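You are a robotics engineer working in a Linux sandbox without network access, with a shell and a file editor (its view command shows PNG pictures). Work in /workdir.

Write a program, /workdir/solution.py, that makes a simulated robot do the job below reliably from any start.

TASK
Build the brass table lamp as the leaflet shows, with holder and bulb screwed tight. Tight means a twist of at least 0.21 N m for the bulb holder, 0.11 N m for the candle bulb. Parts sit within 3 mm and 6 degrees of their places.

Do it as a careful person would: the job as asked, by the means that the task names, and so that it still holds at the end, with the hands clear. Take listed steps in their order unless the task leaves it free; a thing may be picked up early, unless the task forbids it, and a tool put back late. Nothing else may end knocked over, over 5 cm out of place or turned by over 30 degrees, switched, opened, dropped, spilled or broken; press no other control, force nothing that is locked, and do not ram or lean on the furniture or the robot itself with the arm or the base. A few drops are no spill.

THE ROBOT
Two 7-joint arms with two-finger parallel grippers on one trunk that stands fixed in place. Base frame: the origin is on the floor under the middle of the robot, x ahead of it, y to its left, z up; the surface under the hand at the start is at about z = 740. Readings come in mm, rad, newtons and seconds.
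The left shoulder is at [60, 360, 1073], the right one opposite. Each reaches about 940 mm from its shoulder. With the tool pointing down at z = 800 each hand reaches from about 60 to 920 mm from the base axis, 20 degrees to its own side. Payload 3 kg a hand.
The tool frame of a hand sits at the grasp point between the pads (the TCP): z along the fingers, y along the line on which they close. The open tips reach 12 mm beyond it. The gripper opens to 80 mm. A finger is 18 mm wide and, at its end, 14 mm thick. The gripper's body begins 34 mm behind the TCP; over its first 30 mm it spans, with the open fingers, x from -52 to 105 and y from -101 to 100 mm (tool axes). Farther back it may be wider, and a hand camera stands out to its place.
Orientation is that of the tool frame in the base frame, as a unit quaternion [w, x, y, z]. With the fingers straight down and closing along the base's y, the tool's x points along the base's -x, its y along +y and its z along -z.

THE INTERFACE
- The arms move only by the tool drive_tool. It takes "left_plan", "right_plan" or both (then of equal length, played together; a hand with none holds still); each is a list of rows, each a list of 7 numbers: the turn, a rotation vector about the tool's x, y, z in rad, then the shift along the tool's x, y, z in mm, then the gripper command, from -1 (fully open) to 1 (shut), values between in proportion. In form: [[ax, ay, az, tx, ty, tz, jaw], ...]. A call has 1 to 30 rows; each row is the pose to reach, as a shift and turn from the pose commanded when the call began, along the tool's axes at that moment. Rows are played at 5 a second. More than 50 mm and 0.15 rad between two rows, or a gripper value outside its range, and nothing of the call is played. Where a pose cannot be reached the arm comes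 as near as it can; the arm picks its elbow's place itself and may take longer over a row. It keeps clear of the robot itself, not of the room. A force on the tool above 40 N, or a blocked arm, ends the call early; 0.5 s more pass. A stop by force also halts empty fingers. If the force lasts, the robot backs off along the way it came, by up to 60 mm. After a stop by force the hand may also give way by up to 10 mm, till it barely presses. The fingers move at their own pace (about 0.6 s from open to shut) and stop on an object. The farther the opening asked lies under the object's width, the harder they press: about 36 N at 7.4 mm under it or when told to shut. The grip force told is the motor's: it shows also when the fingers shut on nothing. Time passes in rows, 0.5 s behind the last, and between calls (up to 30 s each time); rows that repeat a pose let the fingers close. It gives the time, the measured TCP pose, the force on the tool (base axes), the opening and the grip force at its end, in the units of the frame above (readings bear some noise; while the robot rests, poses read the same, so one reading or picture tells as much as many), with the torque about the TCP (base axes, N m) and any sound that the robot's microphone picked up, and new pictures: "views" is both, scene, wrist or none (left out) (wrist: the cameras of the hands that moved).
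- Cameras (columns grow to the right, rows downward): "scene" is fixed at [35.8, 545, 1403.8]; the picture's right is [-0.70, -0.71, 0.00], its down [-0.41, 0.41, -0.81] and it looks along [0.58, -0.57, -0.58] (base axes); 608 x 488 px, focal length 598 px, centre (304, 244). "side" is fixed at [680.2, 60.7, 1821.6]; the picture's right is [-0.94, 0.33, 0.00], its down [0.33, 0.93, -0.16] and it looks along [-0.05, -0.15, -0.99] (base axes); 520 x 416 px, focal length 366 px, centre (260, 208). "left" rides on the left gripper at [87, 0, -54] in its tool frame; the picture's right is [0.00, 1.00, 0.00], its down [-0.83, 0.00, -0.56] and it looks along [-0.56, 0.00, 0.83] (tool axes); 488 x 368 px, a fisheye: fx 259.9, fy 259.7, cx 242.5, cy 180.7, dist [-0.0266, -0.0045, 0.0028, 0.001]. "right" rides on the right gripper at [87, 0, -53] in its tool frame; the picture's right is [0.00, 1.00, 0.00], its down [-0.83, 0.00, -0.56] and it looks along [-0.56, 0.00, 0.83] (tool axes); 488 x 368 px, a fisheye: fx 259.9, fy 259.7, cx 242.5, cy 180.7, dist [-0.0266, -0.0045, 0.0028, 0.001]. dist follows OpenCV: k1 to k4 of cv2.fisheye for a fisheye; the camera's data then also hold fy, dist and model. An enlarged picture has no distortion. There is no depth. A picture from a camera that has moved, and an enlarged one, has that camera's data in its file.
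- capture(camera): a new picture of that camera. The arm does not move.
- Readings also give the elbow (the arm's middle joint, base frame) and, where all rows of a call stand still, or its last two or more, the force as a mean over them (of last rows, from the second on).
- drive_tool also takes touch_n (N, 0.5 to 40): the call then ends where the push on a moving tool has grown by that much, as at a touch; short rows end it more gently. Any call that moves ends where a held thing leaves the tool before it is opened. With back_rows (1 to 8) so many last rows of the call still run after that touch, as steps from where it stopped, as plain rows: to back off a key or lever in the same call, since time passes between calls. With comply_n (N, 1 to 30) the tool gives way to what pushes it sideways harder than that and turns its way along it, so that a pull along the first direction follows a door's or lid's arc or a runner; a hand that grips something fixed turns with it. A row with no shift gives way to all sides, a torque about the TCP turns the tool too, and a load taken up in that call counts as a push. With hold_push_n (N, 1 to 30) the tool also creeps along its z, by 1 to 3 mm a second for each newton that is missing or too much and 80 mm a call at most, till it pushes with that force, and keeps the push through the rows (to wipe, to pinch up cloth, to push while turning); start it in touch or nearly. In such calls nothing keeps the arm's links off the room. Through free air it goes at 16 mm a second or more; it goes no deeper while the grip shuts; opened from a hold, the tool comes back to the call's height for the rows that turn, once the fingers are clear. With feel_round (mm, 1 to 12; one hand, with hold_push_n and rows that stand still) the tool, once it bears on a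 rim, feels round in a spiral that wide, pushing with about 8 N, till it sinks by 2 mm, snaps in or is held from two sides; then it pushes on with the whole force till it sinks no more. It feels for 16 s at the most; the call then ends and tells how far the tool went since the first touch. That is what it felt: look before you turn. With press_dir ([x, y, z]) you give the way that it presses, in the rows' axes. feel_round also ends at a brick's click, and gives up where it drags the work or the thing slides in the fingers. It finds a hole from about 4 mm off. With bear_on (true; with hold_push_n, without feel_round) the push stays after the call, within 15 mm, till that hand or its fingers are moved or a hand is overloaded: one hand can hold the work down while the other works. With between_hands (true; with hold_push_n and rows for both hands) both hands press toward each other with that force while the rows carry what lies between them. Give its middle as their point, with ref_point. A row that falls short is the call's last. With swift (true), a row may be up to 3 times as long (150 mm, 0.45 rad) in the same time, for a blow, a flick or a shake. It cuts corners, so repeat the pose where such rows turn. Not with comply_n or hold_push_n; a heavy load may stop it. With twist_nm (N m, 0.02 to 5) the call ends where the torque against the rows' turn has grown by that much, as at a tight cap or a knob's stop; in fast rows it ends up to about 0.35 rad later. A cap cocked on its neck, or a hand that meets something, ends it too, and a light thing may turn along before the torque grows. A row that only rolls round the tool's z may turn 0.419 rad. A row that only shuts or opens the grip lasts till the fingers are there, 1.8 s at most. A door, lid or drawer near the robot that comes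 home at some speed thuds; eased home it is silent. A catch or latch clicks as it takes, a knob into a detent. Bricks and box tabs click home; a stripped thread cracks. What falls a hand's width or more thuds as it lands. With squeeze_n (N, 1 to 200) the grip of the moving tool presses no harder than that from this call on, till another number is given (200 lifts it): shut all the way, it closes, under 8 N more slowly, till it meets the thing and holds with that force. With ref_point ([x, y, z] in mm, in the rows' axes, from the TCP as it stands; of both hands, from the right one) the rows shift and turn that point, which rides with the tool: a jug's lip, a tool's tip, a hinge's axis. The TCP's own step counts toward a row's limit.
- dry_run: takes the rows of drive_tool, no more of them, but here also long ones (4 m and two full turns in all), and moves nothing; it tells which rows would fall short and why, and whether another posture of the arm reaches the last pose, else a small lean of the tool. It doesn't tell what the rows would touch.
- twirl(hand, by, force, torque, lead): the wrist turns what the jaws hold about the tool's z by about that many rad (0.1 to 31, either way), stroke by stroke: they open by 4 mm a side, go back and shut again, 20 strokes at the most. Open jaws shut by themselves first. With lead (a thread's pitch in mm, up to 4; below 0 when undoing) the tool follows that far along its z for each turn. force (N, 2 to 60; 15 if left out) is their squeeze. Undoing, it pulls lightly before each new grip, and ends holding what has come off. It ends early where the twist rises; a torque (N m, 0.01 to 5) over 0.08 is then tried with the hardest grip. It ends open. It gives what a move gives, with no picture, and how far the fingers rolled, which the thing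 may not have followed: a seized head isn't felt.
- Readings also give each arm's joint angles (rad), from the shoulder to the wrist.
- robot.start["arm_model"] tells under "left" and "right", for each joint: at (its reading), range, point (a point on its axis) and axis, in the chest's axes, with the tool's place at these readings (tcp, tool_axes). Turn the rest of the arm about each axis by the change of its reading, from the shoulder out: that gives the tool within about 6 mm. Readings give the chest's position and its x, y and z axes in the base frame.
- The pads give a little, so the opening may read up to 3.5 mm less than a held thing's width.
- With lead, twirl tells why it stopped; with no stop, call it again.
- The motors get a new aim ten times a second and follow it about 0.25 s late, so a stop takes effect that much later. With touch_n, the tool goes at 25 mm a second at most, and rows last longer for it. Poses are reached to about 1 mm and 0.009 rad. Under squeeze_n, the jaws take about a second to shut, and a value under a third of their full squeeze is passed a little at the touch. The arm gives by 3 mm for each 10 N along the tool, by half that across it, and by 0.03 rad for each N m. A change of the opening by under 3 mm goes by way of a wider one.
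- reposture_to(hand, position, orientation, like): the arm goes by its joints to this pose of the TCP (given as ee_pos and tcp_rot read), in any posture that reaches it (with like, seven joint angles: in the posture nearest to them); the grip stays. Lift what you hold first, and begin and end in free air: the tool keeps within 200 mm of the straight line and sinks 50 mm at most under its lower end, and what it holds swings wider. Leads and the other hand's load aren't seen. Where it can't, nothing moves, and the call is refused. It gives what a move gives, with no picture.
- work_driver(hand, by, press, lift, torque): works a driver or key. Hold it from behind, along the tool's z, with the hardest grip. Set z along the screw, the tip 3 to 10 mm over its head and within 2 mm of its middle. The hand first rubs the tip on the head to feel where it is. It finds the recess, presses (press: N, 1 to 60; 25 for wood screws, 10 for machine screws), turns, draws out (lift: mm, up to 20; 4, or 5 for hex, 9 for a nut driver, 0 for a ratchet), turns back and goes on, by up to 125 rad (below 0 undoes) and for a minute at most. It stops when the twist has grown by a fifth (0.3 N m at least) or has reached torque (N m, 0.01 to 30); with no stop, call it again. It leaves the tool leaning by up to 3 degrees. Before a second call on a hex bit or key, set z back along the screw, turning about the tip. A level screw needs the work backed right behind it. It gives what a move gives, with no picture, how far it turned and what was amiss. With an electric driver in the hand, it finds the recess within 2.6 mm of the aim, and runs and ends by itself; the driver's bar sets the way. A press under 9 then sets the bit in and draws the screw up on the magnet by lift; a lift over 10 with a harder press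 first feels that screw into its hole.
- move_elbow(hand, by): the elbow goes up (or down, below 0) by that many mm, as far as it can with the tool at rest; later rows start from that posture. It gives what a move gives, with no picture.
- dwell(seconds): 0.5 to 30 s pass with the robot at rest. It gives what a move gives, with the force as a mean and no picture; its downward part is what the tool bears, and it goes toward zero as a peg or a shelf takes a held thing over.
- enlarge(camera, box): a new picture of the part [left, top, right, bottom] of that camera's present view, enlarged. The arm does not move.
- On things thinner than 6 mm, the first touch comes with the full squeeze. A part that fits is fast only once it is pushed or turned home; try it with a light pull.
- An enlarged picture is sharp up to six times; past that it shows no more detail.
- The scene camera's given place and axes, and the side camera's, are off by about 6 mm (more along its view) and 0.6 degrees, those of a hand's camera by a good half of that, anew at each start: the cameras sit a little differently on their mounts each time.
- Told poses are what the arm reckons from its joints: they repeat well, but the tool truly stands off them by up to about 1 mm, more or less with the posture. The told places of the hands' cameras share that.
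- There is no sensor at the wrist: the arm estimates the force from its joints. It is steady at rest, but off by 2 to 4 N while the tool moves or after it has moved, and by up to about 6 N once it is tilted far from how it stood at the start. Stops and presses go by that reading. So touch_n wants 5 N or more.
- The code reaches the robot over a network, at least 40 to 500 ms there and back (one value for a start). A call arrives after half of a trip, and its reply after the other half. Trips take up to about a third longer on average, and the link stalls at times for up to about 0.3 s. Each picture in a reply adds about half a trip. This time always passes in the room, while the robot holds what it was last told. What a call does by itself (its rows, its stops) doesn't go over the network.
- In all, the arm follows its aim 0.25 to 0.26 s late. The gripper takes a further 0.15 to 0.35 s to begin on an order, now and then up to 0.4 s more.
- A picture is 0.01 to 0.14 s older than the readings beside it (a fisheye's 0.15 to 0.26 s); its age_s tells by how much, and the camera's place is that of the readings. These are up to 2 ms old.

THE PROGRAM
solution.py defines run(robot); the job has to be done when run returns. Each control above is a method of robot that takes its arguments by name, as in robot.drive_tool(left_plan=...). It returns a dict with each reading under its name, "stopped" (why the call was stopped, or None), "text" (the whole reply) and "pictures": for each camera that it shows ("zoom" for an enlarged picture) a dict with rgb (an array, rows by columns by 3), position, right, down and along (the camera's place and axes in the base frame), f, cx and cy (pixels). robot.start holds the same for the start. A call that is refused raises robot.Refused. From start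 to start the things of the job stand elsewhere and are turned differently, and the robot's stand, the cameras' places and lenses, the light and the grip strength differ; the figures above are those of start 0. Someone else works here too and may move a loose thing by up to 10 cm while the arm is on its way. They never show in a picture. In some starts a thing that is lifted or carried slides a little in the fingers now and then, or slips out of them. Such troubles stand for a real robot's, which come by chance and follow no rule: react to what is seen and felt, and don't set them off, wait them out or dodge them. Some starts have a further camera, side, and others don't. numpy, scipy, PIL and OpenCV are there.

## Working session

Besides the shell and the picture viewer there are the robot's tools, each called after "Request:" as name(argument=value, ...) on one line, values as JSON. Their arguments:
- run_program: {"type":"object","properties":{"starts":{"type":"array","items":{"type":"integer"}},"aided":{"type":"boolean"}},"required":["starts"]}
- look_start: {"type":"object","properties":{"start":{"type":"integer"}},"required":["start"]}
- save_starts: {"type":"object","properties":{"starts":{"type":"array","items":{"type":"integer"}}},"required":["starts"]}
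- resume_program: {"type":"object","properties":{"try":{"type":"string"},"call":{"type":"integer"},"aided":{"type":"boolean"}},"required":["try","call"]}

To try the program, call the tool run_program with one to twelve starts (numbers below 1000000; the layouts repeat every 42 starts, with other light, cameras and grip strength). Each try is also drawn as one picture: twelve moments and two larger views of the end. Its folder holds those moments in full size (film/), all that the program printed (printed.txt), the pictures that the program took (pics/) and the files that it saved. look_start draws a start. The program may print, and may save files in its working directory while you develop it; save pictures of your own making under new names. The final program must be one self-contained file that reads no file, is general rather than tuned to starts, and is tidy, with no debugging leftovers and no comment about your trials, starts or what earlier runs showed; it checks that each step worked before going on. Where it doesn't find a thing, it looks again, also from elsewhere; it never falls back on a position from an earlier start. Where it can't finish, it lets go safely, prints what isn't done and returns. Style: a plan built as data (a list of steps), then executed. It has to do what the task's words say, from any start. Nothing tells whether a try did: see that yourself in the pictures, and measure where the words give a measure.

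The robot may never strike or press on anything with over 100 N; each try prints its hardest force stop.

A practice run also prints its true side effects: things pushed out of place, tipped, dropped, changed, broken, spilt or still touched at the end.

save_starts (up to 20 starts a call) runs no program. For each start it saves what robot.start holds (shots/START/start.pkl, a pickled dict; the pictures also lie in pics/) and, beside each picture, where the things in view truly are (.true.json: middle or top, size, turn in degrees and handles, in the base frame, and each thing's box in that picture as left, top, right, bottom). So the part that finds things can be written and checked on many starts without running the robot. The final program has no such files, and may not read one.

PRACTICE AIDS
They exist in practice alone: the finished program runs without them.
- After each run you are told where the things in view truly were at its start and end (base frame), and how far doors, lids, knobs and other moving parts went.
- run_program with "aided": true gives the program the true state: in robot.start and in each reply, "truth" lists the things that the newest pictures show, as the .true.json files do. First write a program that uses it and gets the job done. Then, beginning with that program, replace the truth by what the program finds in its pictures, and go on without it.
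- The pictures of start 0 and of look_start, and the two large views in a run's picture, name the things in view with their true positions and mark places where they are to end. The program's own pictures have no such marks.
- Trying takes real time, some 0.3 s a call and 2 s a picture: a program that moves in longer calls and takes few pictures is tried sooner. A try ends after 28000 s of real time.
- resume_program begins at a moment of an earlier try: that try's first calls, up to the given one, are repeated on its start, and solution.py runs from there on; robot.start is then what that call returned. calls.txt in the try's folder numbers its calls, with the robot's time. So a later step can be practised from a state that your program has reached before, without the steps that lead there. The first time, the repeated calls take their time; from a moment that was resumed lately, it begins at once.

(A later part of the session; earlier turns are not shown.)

Request:
run_program(starts=[295,297,298,299,300,302,303,304,306,307,310,311], aided=false)

```text
start 295: the program ran to its end; ended at 1011 s after 506 calls; force stops 0; side effects: none; picture: runs/036_start295/film.png
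truly, at the start (base frame, mm): lamp foot middle [506.0, 3.0, 821.0], turned 32.0 degrees; lamp collar middle [707.0, 240.0, 751.0], turned 49.0 degrees; fluted column middle [686.0, 162.0, 768.0], turned 37.0 degrees; china bead middle [564.0, 393.0, 753.0], turned -43.0 degrees; wooden sleeve middle [592.0, 318.0, 750.0], turned 64.0 degrees; brass cup middle [396.0, -183.0, 747.0], turned -102.0 degrees; glass chimney middle [681.0, -50.0, 796.0], turned 7.0 degrees; pleated shade middle [607.0, -282.0, 797.0], turned -9.0 degrees; bulb holder middle [619.0, -165.0, 770.0], turned -148.0 degrees; candle bulb middle [475.0, -363.0, 775.0], turned -3.0 degrees; peg board middle [550.0, 200.0, 751.0], turned -90.0 degrees; parts board middle [590.0, -215.0, 754.0], turned -90.0 degrees
truly, at the end (base frame, mm): lamp foot middle [506.0, 3.0, 821.0], turned 30.0 degrees; lamp collar middle [506.0, 4.0, 775.0], turned -60.0 degrees; fluted column middle [506.0, 4.0, 814.0], turned 15.0 degrees; china bead middle [505.0, 3.0, 855.0], turned -85.0 degrees; wooden sleeve middle [506.0, 3.0, 878.0], turned 19.0 degrees; brass cup middle [506.0, 4.0, 895.0], turned -95.0 degrees; glass chimney middle [506.0, 3.0, 948.0], turned 16.0 degrees; pleated shade middle [507.0, 3.0, 981.0], turned 21.0 degrees; bulb holder middle [506.0, 4.0, 912.0], turned -154.0 degrees; candle bulb middle [506.0, 4.0, 951.0], turned 36.0 degrees
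The bulb holder is tight at 0.48 N m.
The bulb is tight at 0.42 N m.
The lamp is built.

start 297: the program ran to its end; ended at 1245 s after 556 calls; force stops 0; side effects: none; picture: runs/036_start297/film.png
truly, at the start (base frame, mm): lamp foot middle [714.0, -75.0, 821.0], turned 96.0 degrees; lamp collar middle [578.0, 233.0, 751.0], turned 170.0 degrees; fluted column middle [451.0, 109.0, 768.0], turned 146.0 degrees; china bead middle [809.0, 53.0, 753.0], turned -49.0 degrees; wooden sleeve middle [436.0, -57.0, 750.0], turned 166.0 degrees; brass cup middle [794.0, -210.0, 757.0], turned -86.0 degrees; glass chimney middle [639.0, -191.0, 806.0], turned 18.0 degrees; pleated shade middle [764.0, -330.0, 797.0], turned 89.0 degrees; bulb holder middle [504.0, -158.0, 760.0], turned 93.0 degrees; candle bulb middle [509.0, -315.0, 775.0], turned -70.0 degrees; parts board middle [703.0, -286.0, 754.0], turned -89.0 degrees; peg board middle [650.0, 100.0, 751.0], turned -90.0 degrees
truly, at the end (base frame, mm): lamp foot middle [714.0, -76.0, 821.0], turned 94.0 degrees; lamp collar middle [714.0, -76.0, 775.0], turned 148.0 degrees; fluted column middle [714.0, -77.0, 814.0], turned 104.0 degrees; china bead middle [714.0, -76.0, 855.0], turned -83.0 degrees; wooden sleeve middle [714.0, -77.0, 878.0], turned 140.0 degrees; brass cup middle [713.0, -77.0, 895.0], turned -68.0 degrees; glass chimney middle [713.0, -77.0, 948.0], turned 18.0 degrees; pleated shade middle [714.0, -76.0, 981.0], turned 99.0 degrees; bulb holder middle [714.0, -76.0, 912.0], turned 73.0 degrees; candle bulb middle [714.0, -76.0, 951.0], turned -62.0 degrees
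Slide the sleeve on: the sleeve is not where it was.
The bulb holder is tight at 0.48 N m.
The bulb is tight at 0.36 N m.
The lamp is built.

start 298: the program ran to its end; ended at 1043 s after 511 calls; force stops 0; side effects: none; picture: runs/036_start298/film.png
truly, at the start (base frame, mm): lamp foot middle [597.0, 4.0, 821.0], turned 108.0 degrees; lamp collar middle [623.0, 333.0, 751.0], turned 0.0 degrees; fluted column middle [347.0, 131.0, 753.0], turned -87.0 degrees; china bead middle [472.0, 342.0, 753.0], turned -168.0 degrees; wooden sleeve middle [612.0, 223.0, 750.0], turned 14.0 degrees; brass cup middle [371.0, -23.0, 747.0], turned 143.0 degrees; glass chimney middle [515.0, -167.0, 806.0], turned 93.0 degrees; pleated shade middle [662.0, -404.0, 793.0], turned 55.0 degrees; bulb holder middle [347.0, -238.0, 760.0], turned -22.0 degrees; candle bulb middle [754.0, -257.0, 775.0], turned -4.0 degrees; peg board middle [469.0, 199.0, 751.0], turned -90.0 degrees; parts board middle [614.0, -260.0, 754.0], turned -88.0 degrees; leaflet middle [897.0, -49.0, 873.0], turned -89.0 degrees
truly, at the end (base frame, mm): lamp foot middle [596.0, 3.0, 821.0], turned 107.0 degrees; lamp collar middle [595.0, 3.0, 775.0], turned -31.0 degrees; fluted column middle [596.0, 4.0, 814.0], turned 52.0 degrees; china bead middle [596.0, 3.0, 855.0], turned 165.0 degrees; wooden sleeve middle [597.0, 3.0, 878.0], turned -22.0 degrees; brass cup middle [596.0, 3.0, 895.0], turned 161.0 degrees; glass chimney middle [597.0, 3.0, 948.0], turned 103.0 degrees; pleated shade middle [597.0, 4.0, 981.0], turned 53.0 degrees; bulb holder middle [596.0, 3.0, 912.0], turned -23.0 degrees; candle bulb middle [596.0, 3.0, 951.0], turned 23.0 degrees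; peg board middle [469.0, 199.0, 751.0], turned -90.0 degrees
The bulb holder is tight at 0.53 N m.
The bulb is tight at 0.44 N m.
The lamp is built.

start 299: the program ran to its end; ended at 1037 s after 505 calls; force stops 0; side effects: none; picture: runs/036_start299/film.png
truly, at the start (base frame, mm): lamp foot middle [562.0, 104.0, 821.0], turned 154.0 degrees; lamp collar middle [792.0, 155.0, 751.0], turned -115.0 degrees; fluted column middle [892.0, 128.0, 768.0], turned -18.0 degrees; china bead middle [569.0, 292.0, 763.0], turned 32.0 degrees; wooden sleeve middle [635.0, 356.0, 760.0], turned 157.0 degrees; brass cup middle [546.0, -47.0, 747.0], turned -119.0 degrees; glass chimney middle [746.0, 71.0, 796.0], turned -67.0 degrees; pleated shade middle [820.0, -128.0, 797.0], turned -88.0 degrees; bulb holder middle [675.0, -141.0, 770.0], turned -179.0 degrees; candle bulb middle [671.0, -265.0, 775.0], turned 127.0 degrees; parts board middle [740.0, -115.0, 754.0], turned -90.0 degrees; peg board middle [656.0, 341.0, 751.0], turned -105.0 degrees
truly, at the end (base frame, mm): lamp foot middle [562.0, 104.0, 821.0], turned 153.0 degrees; lamp collar middle [563.0, 103.0, 775.0], turned 144.0 degrees; fluted column middle [562.0, 104.0, 814.0], turned -119.0 degrees; china bead middle [562.0, 104.0, 855.0], turned -19.0 degrees; wooden sleeve middle [562.0, 104.0, 878.0], turned 122.0 degrees; brass cup middle [562.0, 103.0, 895.0], turned -121.0 degrees; glass chimney middle [562.0, 104.0, 948.0], turned -78.0 degrees; pleated shade middle [563.0, 103.0, 981.0], turned -37.0 degrees; bulb holder middle [562.0, 104.0, 912.0], turned 170.0 degrees; candle bulb middle [562.0, 104.0, 951.0], turned 156.0 degrees
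The bulb holder is tight at 0.49 N m.
The bulb is tight at 0.39 N m.
The lamp is built.

start 300: the program ran to its end; ended at 1019 s after 503 calls; force stops 0; side effects: none; picture: runs/036_start300/film.png
truly, at the start (base frame, mm): lamp foot middle [586.0, 60.0, 821.0], turned -178.0 degrees; lamp collar middle [371.0, 9.0, 751.0], turned -131.0 degrees; fluted column middle [539.0, 414.0, 753.0], turned 165.0 degrees; china bead middle [742.0, 54.0, 753.0], turned 83.0 degrees; wooden sleeve middle [449.0, 30.0, 750.0], turned 160.0 degrees; brass cup middle [637.0, -59.0, 757.0], turned 145.0 degrees; glass chimney middle [426.0, 133.0, 796.0], turned 67.0 degrees; pleated shade middle [625.0, -202.0, 797.0], turned 113.0 degrees; bulb holder middle [630.0, -342.0, 760.0], turned 175.0 degrees; candle bulb middle [775.0, -74.0, 775.0], turned 68.0 degrees; parts board middle [640.0, -165.0, 754.0], turned -90.0 degrees; peg board middle [577.0, 277.0, 751.0], turned -100.0 degrees
truly, at the end (base frame, mm): lamp foot middle [586.0, 60.0, 821.0], turned -179.0 degrees; lamp collar middle [586.0, 60.0, 775.0], turned -122.0 degrees; fluted column middle [585.0, 59.0, 814.0], turned -168.0 degrees; china bead middle [585.0, 60.0, 855.0], turned 77.0 degrees; wooden sleeve middle [585.0, 59.0, 878.0], turned 146.0 degrees; brass cup middle [585.0, 60.0, 895.0], turned 153.0 degrees; glass chimney middle [586.0, 60.0, 948.0], turned 66.0 degrees; pleated shade middle [585.0, 60.0, 981.0], turned 133.0 degrees; bulb holder middle [586.0, 60.0, 912.0], turned 176.0 degrees; candle bulb middle [586.0, 60.0, 951.0], turned 77.0 degrees; peg board middle [577.0, 277.0, 751.0], turned -100.0 degrees
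The bulb holder is tight at 0.38 N m.
The bulb is tight at 0.44 N m.
The lamp is built.

start 302: the program ran to its end; ended at 1127 s after 565 calls; force stops 0; side effects: none; picture: runs/036_start302/film.png
truly, at the start (base frame, mm): lamp foot middle [498.0, 152.0, 821.0], turned 21.0 degrees; lamp collar middle [636.0, 522.0, 751.0], turned -20.0 degrees; fluted column middle [371.0, 287.0, 768.0], turned 76.0 degrees; china bead middle [445.0, 269.0, 753.0], turned -8.0 degrees; wooden sleeve middle [768.0, 162.0, 750.0], turned -4.0 degrees; brass cup middle [699.0, 145.0, 747.0], turned 87.0 degrees; glass chimney middle [535.0, -252.0, 796.0], turned 65.0 degrees; pleated shade middle [728.0, -181.0, 794.0], turned 174.0 degrees; bulb holder middle [673.0, 73.0, 760.0], turned -98.0 degrees; candle bulb middle [466.0, -178.0, 775.0], turned 108.0 degrees; parts board middle [640.0, -65.0, 754.0], turned -90.0 degrees; peg board middle [600.0, 350.0, 751.0], turned -90.0 degrees
truly, at the end (base frame, mm): lamp foot middle [497.0, 152.0, 821.0], turned 20.0 degrees; lamp collar middle [498.0, 152.0, 775.0], turned -72.0 degrees; fluted column middle [497.0, 151.0, 814.0], turned 14.0 degrees; china bead middle [497.0, 152.0, 855.0], turned -37.0 degrees; wooden sleeve middle [498.0, 151.0, 878.0], turned -67.0 degrees; brass cup middle [497.0, 152.0, 895.0], turned 74.0 degrees; glass chimney middle [497.0, 152.0, 948.0], turned 105.0 degrees; pleated shade middle [498.0, 152.0, 981.0], turned -161.0 degrees; bulb holder middle [497.0, 152.0, 912.0], turned -134.0 degrees; candle bulb middle [497.0, 152.0, 951.0], turned 121.0 degrees; peg board middle [600.0, 350.0, 751.0], turned -90.0 degrees
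The bulb holder is tight at 0.45 N m.
The bulb is tight at 0.37 N m.
Set the shade on the chimney: the shade has slipped from the fingers.
The lamp is built.

start 303: the program ran to its end; ended at 1232 s after 599 calls; force stops 0; side effects: none; picture: runs/036_start303/film.png
truly, at the start (base frame, mm): lamp foot middle [609.0, -80.0, 821.0], turned -22.0 degrees; lamp collar middle [759.0, -4.0, 751.0], turned -44.0 degrees; fluted column middle [656.0, 265.0, 768.0], turned -82.0 degrees; china bead middle [470.0, 222.0, 753.0], turned -41.0 degrees; wooden sleeve middle [693.0, 58.0, 750.0], turned -101.0 degrees; brass cup middle [373.0, -165.0, 747.0], turned -21.0 degrees; glass chimney middle [355.0, -263.0, 796.0], turned 114.0 degrees; pleated shade middle [672.0, -505.0, 793.0], turned -154.0 degrees; bulb holder middle [516.0, -201.0, 760.0], turned 1.0 degrees; candle bulb middle [717.0, -290.0, 785.0], turned -71.0 degrees; peg board middle [600.0, 100.0, 751.0], turned -90.0 degrees; parts board middle [666.0, -360.0, 754.0], turned -89.0 degrees; leaflet middle [941.0, -35.0, 873.0], turned -99.0 degrees
truly, at the end (base frame, mm): lamp foot middle [609.0, -80.0, 821.0], turned -24.0 degrees; lamp collar middle [609.0, -80.0, 775.0], turned -32.0 degrees; fluted column middle [609.0, -80.0, 814.0], turned -114.0 degrees; china bead middle [609.0, -80.0, 855.0], turned -58.0 degrees; wooden sleeve middle [609.0, -79.0, 878.0], turned 80.0 degrees; brass cup middle [609.0, -80.0, 895.0], turned 16.0 degrees; glass chimney middle [609.0, -79.0, 948.0], turned 174.0 degrees; pleated shade middle [610.0, -79.0, 981.0], turned -157.0 degrees; bulb holder middle [609.0, -80.0, 912.0], turned -20.0 degrees; candle bulb middle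 [609.0, -80.0, 951.0], turned -45.0 degrees
Slide the bead on: the bead has slipped from the fingers.
Screw the bulb holder tight: the bulb holder is not where it was.
The bulb holder is tight at 0.50 N m.
The bulb is tight at 0.43 N m.
The lamp is built.

start 304: the program ran to its end; ended at 1058 s after 492 calls; force stops 0; side effects: none; picture: runs/036_start304/film.png
truly, at the start (base frame, mm): lamp foot middle [661.0, -77.0, 821.0], turned 1.0 degrees; lamp collar middle [445.0, 17.0, 751.0], turned -10.0 degrees; fluted column middle [676.0, 102.0, 778.0], turned -27.0 degrees; china bead middle [769.0, 38.0, 753.0], turned 53.0 degrees; wooden sleeve middle [762.0, -99.0, 750.0], turned -144.0 degrees; brass cup middle [458.0, -328.0, 747.0], turned 114.0 degrees; glass chimney middle [402.0, -83.0, 796.0], turned -125.0 degrees; pleated shade middle [692.0, -390.0, 797.0], turned 79.0 degrees; bulb holder middle [382.0, -321.0, 760.0], turned 118.0 degrees; candle bulb middle [497.0, -73.0, 775.0], turned 78.0 degrees; parts board middle [663.0, -303.0, 754.0], turned -92.0 degrees; peg board middle [622.0, 96.0, 751.0], turned -92.0 degrees
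truly, at the end (base frame, mm): lamp foot middle [661.0, -76.0, 821.0], turned 0.0 degrees; lamp collar middle [661.0, -76.0, 775.0], turned -1.0 degrees; fluted column middle [662.0, -77.0, 814.0], turned -38.0 degrees; china bead middle [662.0, -76.0, 855.0], turned 42.0 degrees; wooden sleeve middle [662.0, -77.0, 878.0], turned 155.0 degrees; brass cup middle [662.0, -76.0, 895.0], turned 152.0 degrees; glass chimney middle [662.0, -76.0, 948.0], turned -125.0 degrees; pleated shade middle [662.0, -76.0, 981.0], turned 120.0 degrees; bulb holder middle [661.0, -76.0, 912.0], turned 115.0 degrees; candle bulb middle [661.0, -76.0, 951.0], turned 107.0 degrees
The bulb holder is tight at 0.55 N m.
The bulb is tight at 0.45 N m.
The lamp is built.

start 306: the program ran to its end; ended at 1159 s after 579 calls; force stops 0; side effects: none; picture: runs/036_start306/film.png
truly, at the start (base frame, mm): lamp foot middle [633.0, 47.0, 821.0], turned -166.0 degrees; lamp collar middle [779.0, 151.0, 751.0], turned 48.0 degrees; fluted column middle [784.0, 43.0, 768.0], turned 105.0 degrees; china bead middle [505.0, 191.0, 753.0], turned -90.0 degrees; wooden sleeve middle [705.0, 267.0, 760.0], turned -69.0 degrees; brass cup middle [572.0, -89.0, 757.0], turned -54.0 degrees; glass chimney middle [473.0, -300.0, 796.0], turned 120.0 degrees; pleated shade middle [735.0, -195.0, 797.0], turned -90.0 degrees; bulb holder middle [815.0, -18.0, 760.0], turned -41.0 degrees; candle bulb middle [711.0, -297.0, 775.0], turned -169.0 degrees; peg board middle [650.0, 250.0, 751.0], turned -90.0 degrees; parts board middle [690.0, -165.0, 754.0], turned -90.0 degrees
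truly, at the end (base frame, mm): lamp foot middle [633.0, 47.0, 821.0], turned -168.0 degrees; lamp collar middle [634.0, 47.0, 775.0], turned 30.0 degrees; fluted column middle [633.0, 46.0, 814.0], turned 49.0 degrees; china bead middle [633.0, 47.0, 855.0], turned -103.0 degrees; wooden sleeve middle [633.0, 46.0, 878.0], turned -103.0 degrees; brass cup middle [633.0, 47.0, 895.0], turned -65.0 degrees; glass chimney middle [632.0, 47.0, 948.0], turned 150.0 degrees; pleated shade middle [632.0, 47.0, 981.0], turned -70.0 degrees; bulb holder middle [633.0, 47.0, 912.0], turned -52.0 degrees
Screw the bulb holder tight: the bulb holder is not tight in its place.
The bulb holder is tight at 0.50 N m.
The bulb is tight at 0.30 N m.
The lamp is built.

start 307: the program ran to its end; ended at 1043 s after 498 calls; force stops 0; side effects: none; picture: runs/036_start307/film.png
truly, at the start (base frame, mm): lamp foot middle [359.0, 23.0, 821.0], turned -139.0 degrees; lamp collar middle [373.0, 172.0, 751.0], turned 57.0 degrees; fluted column middle [733.0, 154.0, 768.0], turned 89.0 degrees; china bead middle [578.0, 267.0, 763.0], turned 82.0 degrees; wooden sleeve middle [521.0, 63.0, 750.0], turned -166.0 degrees; brass cup middle [694.0, -67.0, 756.0], turned 125.0 degrees; glass chimney middle [644.0, 29.0, 796.0], turned 77.0 degrees; pleated shade middle [642.0, -248.0, 797.0], turned 22.0 degrees; bulb holder middle [556.0, -6.0, 760.0], turned 9.0 degrees; candle bulb middle [401.0, -209.0, 775.0], turned 78.0 degrees; peg board middle [550.0, 250.0, 751.0], turned -90.0 degrees; parts board middle [605.0, -176.0, 754.0], turned -94.0 degrees; leaflet middle [905.0, 101.0, 873.0], turned -86.0 degrees
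truly, at the end (base frame, mm): lamp foot middle [357.0, 24.0, 821.0], turned -142.0 degrees; lamp collar middle [358.0, 24.0, 775.0], turned 35.0 degrees; fluted column middle [358.0, 24.0, 814.0], turned 47.0 degrees; china bead middle [358.0, 24.0, 855.0], turned 46.0 degrees; wooden sleeve middle [358.0, 23.0, 878.0], turned 161.0 degrees; brass cup middle [357.0, 24.0, 895.0], turned 134.0 degrees; glass chimney middle [357.0, 24.0, 948.0], turned 47.0 degrees; pleated shade middle [357.0, 25.0, 981.0], turned 62.0 degrees; bulb holder middle [357.0, 24.0, 912.0], turned 14.0 degrees; candle bulb middle [357.0, 24.0, 951.0], turned 107.0 degrees; peg board middle [550.0, 250.0, 751.0], turned -90.0 degrees
The bulb holder is tight at 0.53 N m.
The bulb is tight at 0.45 N m.
The lamp is built.

start 310: the program ran to its end; ended at 1089 s after 526 calls; force stops 0; side effects: none; picture: runs/036_start310/film.png
truly, at the start (base frame, mm): lamp foot middle [540.0, 50.0, 821.0], turned -90.0 degrees; lamp collar middle [701.0, 146.0, 751.0], turned 41.0 degrees; fluted column middle [533.0, 209.0, 778.0], turned 43.0 degrees; china bead middle [368.0, 268.0, 757.0], turned -84.0 degrees; wooden sleeve middle [693.0, 247.0, 750.0], turned -104.0 degrees; brass cup middle [334.0, -180.0, 747.0], turned 108.0 degrees; glass chimney middle [398.0, 76.0, 796.0], turned -168.0 degrees; pleated shade middle [650.0, -286.0, 797.0], turned -97.0 degrees; bulb holder middle [646.0, 14.0, 760.0], turned -139.0 degrees; candle bulb middle [428.0, -138.0, 775.0], turned 5.0 degrees; parts board middle [605.0, -185.0, 754.0], turned -95.0 degrees; peg board middle [472.0, 264.0, 751.0], turned -103.0 degrees; leaflet middle [888.0, 22.0, 873.0],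 turned -92.0 degrees
truly, at the end (base frame, mm): lamp foot middle [540.0, 50.0, 821.0], turned -92.0 degrees; lamp collar middle [540.0, 49.0, 775.0], turned 20.0 degrees; fluted column middle [541.0, 50.0, 814.0], turned 21.0 degrees; china bead middle [540.0, 50.0, 855.0], turned 50.0 degrees; wooden sleeve middle [540.0, 49.0, 878.0], turned -126.0 degrees; brass cup middle [541.0, 50.0, 895.0], turned 115.0 degrees; glass chimney middle [540.0, 50.0, 948.0], turned -148.0 degrees; pleated shade middle [541.0, 51.0, 981.0], turned -67.0 degrees; bulb holder middle [540.0, 50.0, 912.0], turned 168.0 degrees; candle bulb middle [540.0, 50.0, 951.0], turned 4.0 degrees; peg board middle [472.0, 264.0, 751.0], turned -103.0 degrees
The bulb holder is tight at 0.55 N m.
The bulb is tight at 0.42 N m.
The lamp is built.

start 311: the program ran to its end; ended at 1155 s after 589 calls; force stops 0; side effects: none; picture: runs/036_start311/film.png
truly, at the start (base frame, mm): lamp foot middle [446.0, -105.0, 821.0], turned 147.0 degrees; lamp collar middle [559.0, 267.0, 751.0], turned -23.0 degrees; fluted column middle [418.0, 83.0, 768.0], turned 145.0 degrees; china bead middle [616.0, -53.0, 753.0], turned 144.0 degrees; wooden sleeve middle [610.0, 15.0, 760.0], turned 26.0 degrees; brass cup middle [715.0, -141.0, 747.0], turned -76.0 degrees; glass chimney middle [473.0, -335.0, 806.0], turned -68.0 degrees; pleated shade middle [688.0, -431.0, 793.0], turned 117.0 degrees; bulb holder middle [610.0, -146.0, 760.0], turned 164.0 degrees; candle bulb middle [478.0, -445.0, 775.0], turned -179.0 degrees; parts board middle [590.0, -315.0, 754.0], turned -90.0 degrees; peg board middle [551.0, 97.0, 751.0], turned -95.0 degrees; leaflet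 middle [864.0, -41.0, 873.0], turned -90.0 degrees
truly, at the end (base frame, mm): lamp foot middle [445.0, -106.0, 821.0], turned 145.0 degrees; lamp collar middle [445.0, -106.0, 775.0], turned -64.0 degrees; fluted column middle [445.0, -107.0, 814.0], turned 123.0 degrees; china bead middle [446.0, -106.0, 855.0], turned 147.0 degrees; wooden sleeve middle [446.0, -107.0, 878.0], turned 1.0 degrees; brass cup middle [445.0, -106.0, 895.0], turned -19.0 degrees; glass chimney middle [446.0, -106.0, 948.0], turned 40.0 degrees; pleated shade middle [447.0, -105.0, 981.0], turned 99.0 degrees; bulb holder middle [445.0, -106.0, 912.0], turned 149.0 degrees; candle bulb middle [445.0, -106.0, 951.0], turned -150.0 degrees; parts board middle [590.0, -315.0, 754.0], turned -90.0 degrees
The bulb holder is tight at 0.33 N m.
The bulb is tight at 0.37 N m.
Stand the chimney in the cup: the chimney has slipped from the fingers.
The lamp is built.
```

```bash
cd /workdir
for s in 035_start279 036_start306; do ls runs/$s/pics | grep zoom.png | tail -14 | tr '\n' ' '; echo; done
python - <<'E'
import glob, cv2, numpy as np
rows=[]
for s in ('035_start279','036_start306'):
    fs=sorted(glob.glob(f'/workdir/runs/{s}/pics/*_zoom.png'))
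    pick=[fs[-9],fs[-8],fs[-2],fs[-1]]
    rows.append(np.hstack([cv2.resize(cv2.imread(f),(400,400)) for f in pick]))
cv2.imwrite('/workdir/dev/m.png',np.vstack(rows))
E
```

```text
469_zoom.png 474_zoom.png 484_zoom.png 486_zoom.png 497_zoom.png 500_zoom.png 505_zoom.png 509_zoom.png 513_zoom.png 518_zoom.png 529_zoom.png 531_zoom.png 538_zoom.png 541_zoom.png 
548_zoom.png 554_zoom.png 564_zoom.png 566_zoom.png 578_zoom.png 581_zoom.png 588_zoom.png 592_zoom.png 596_zoom.png 601_zoom.png 611_zoom.png 613_zoom.png 625_zoom.png 628_zoom.png 
```

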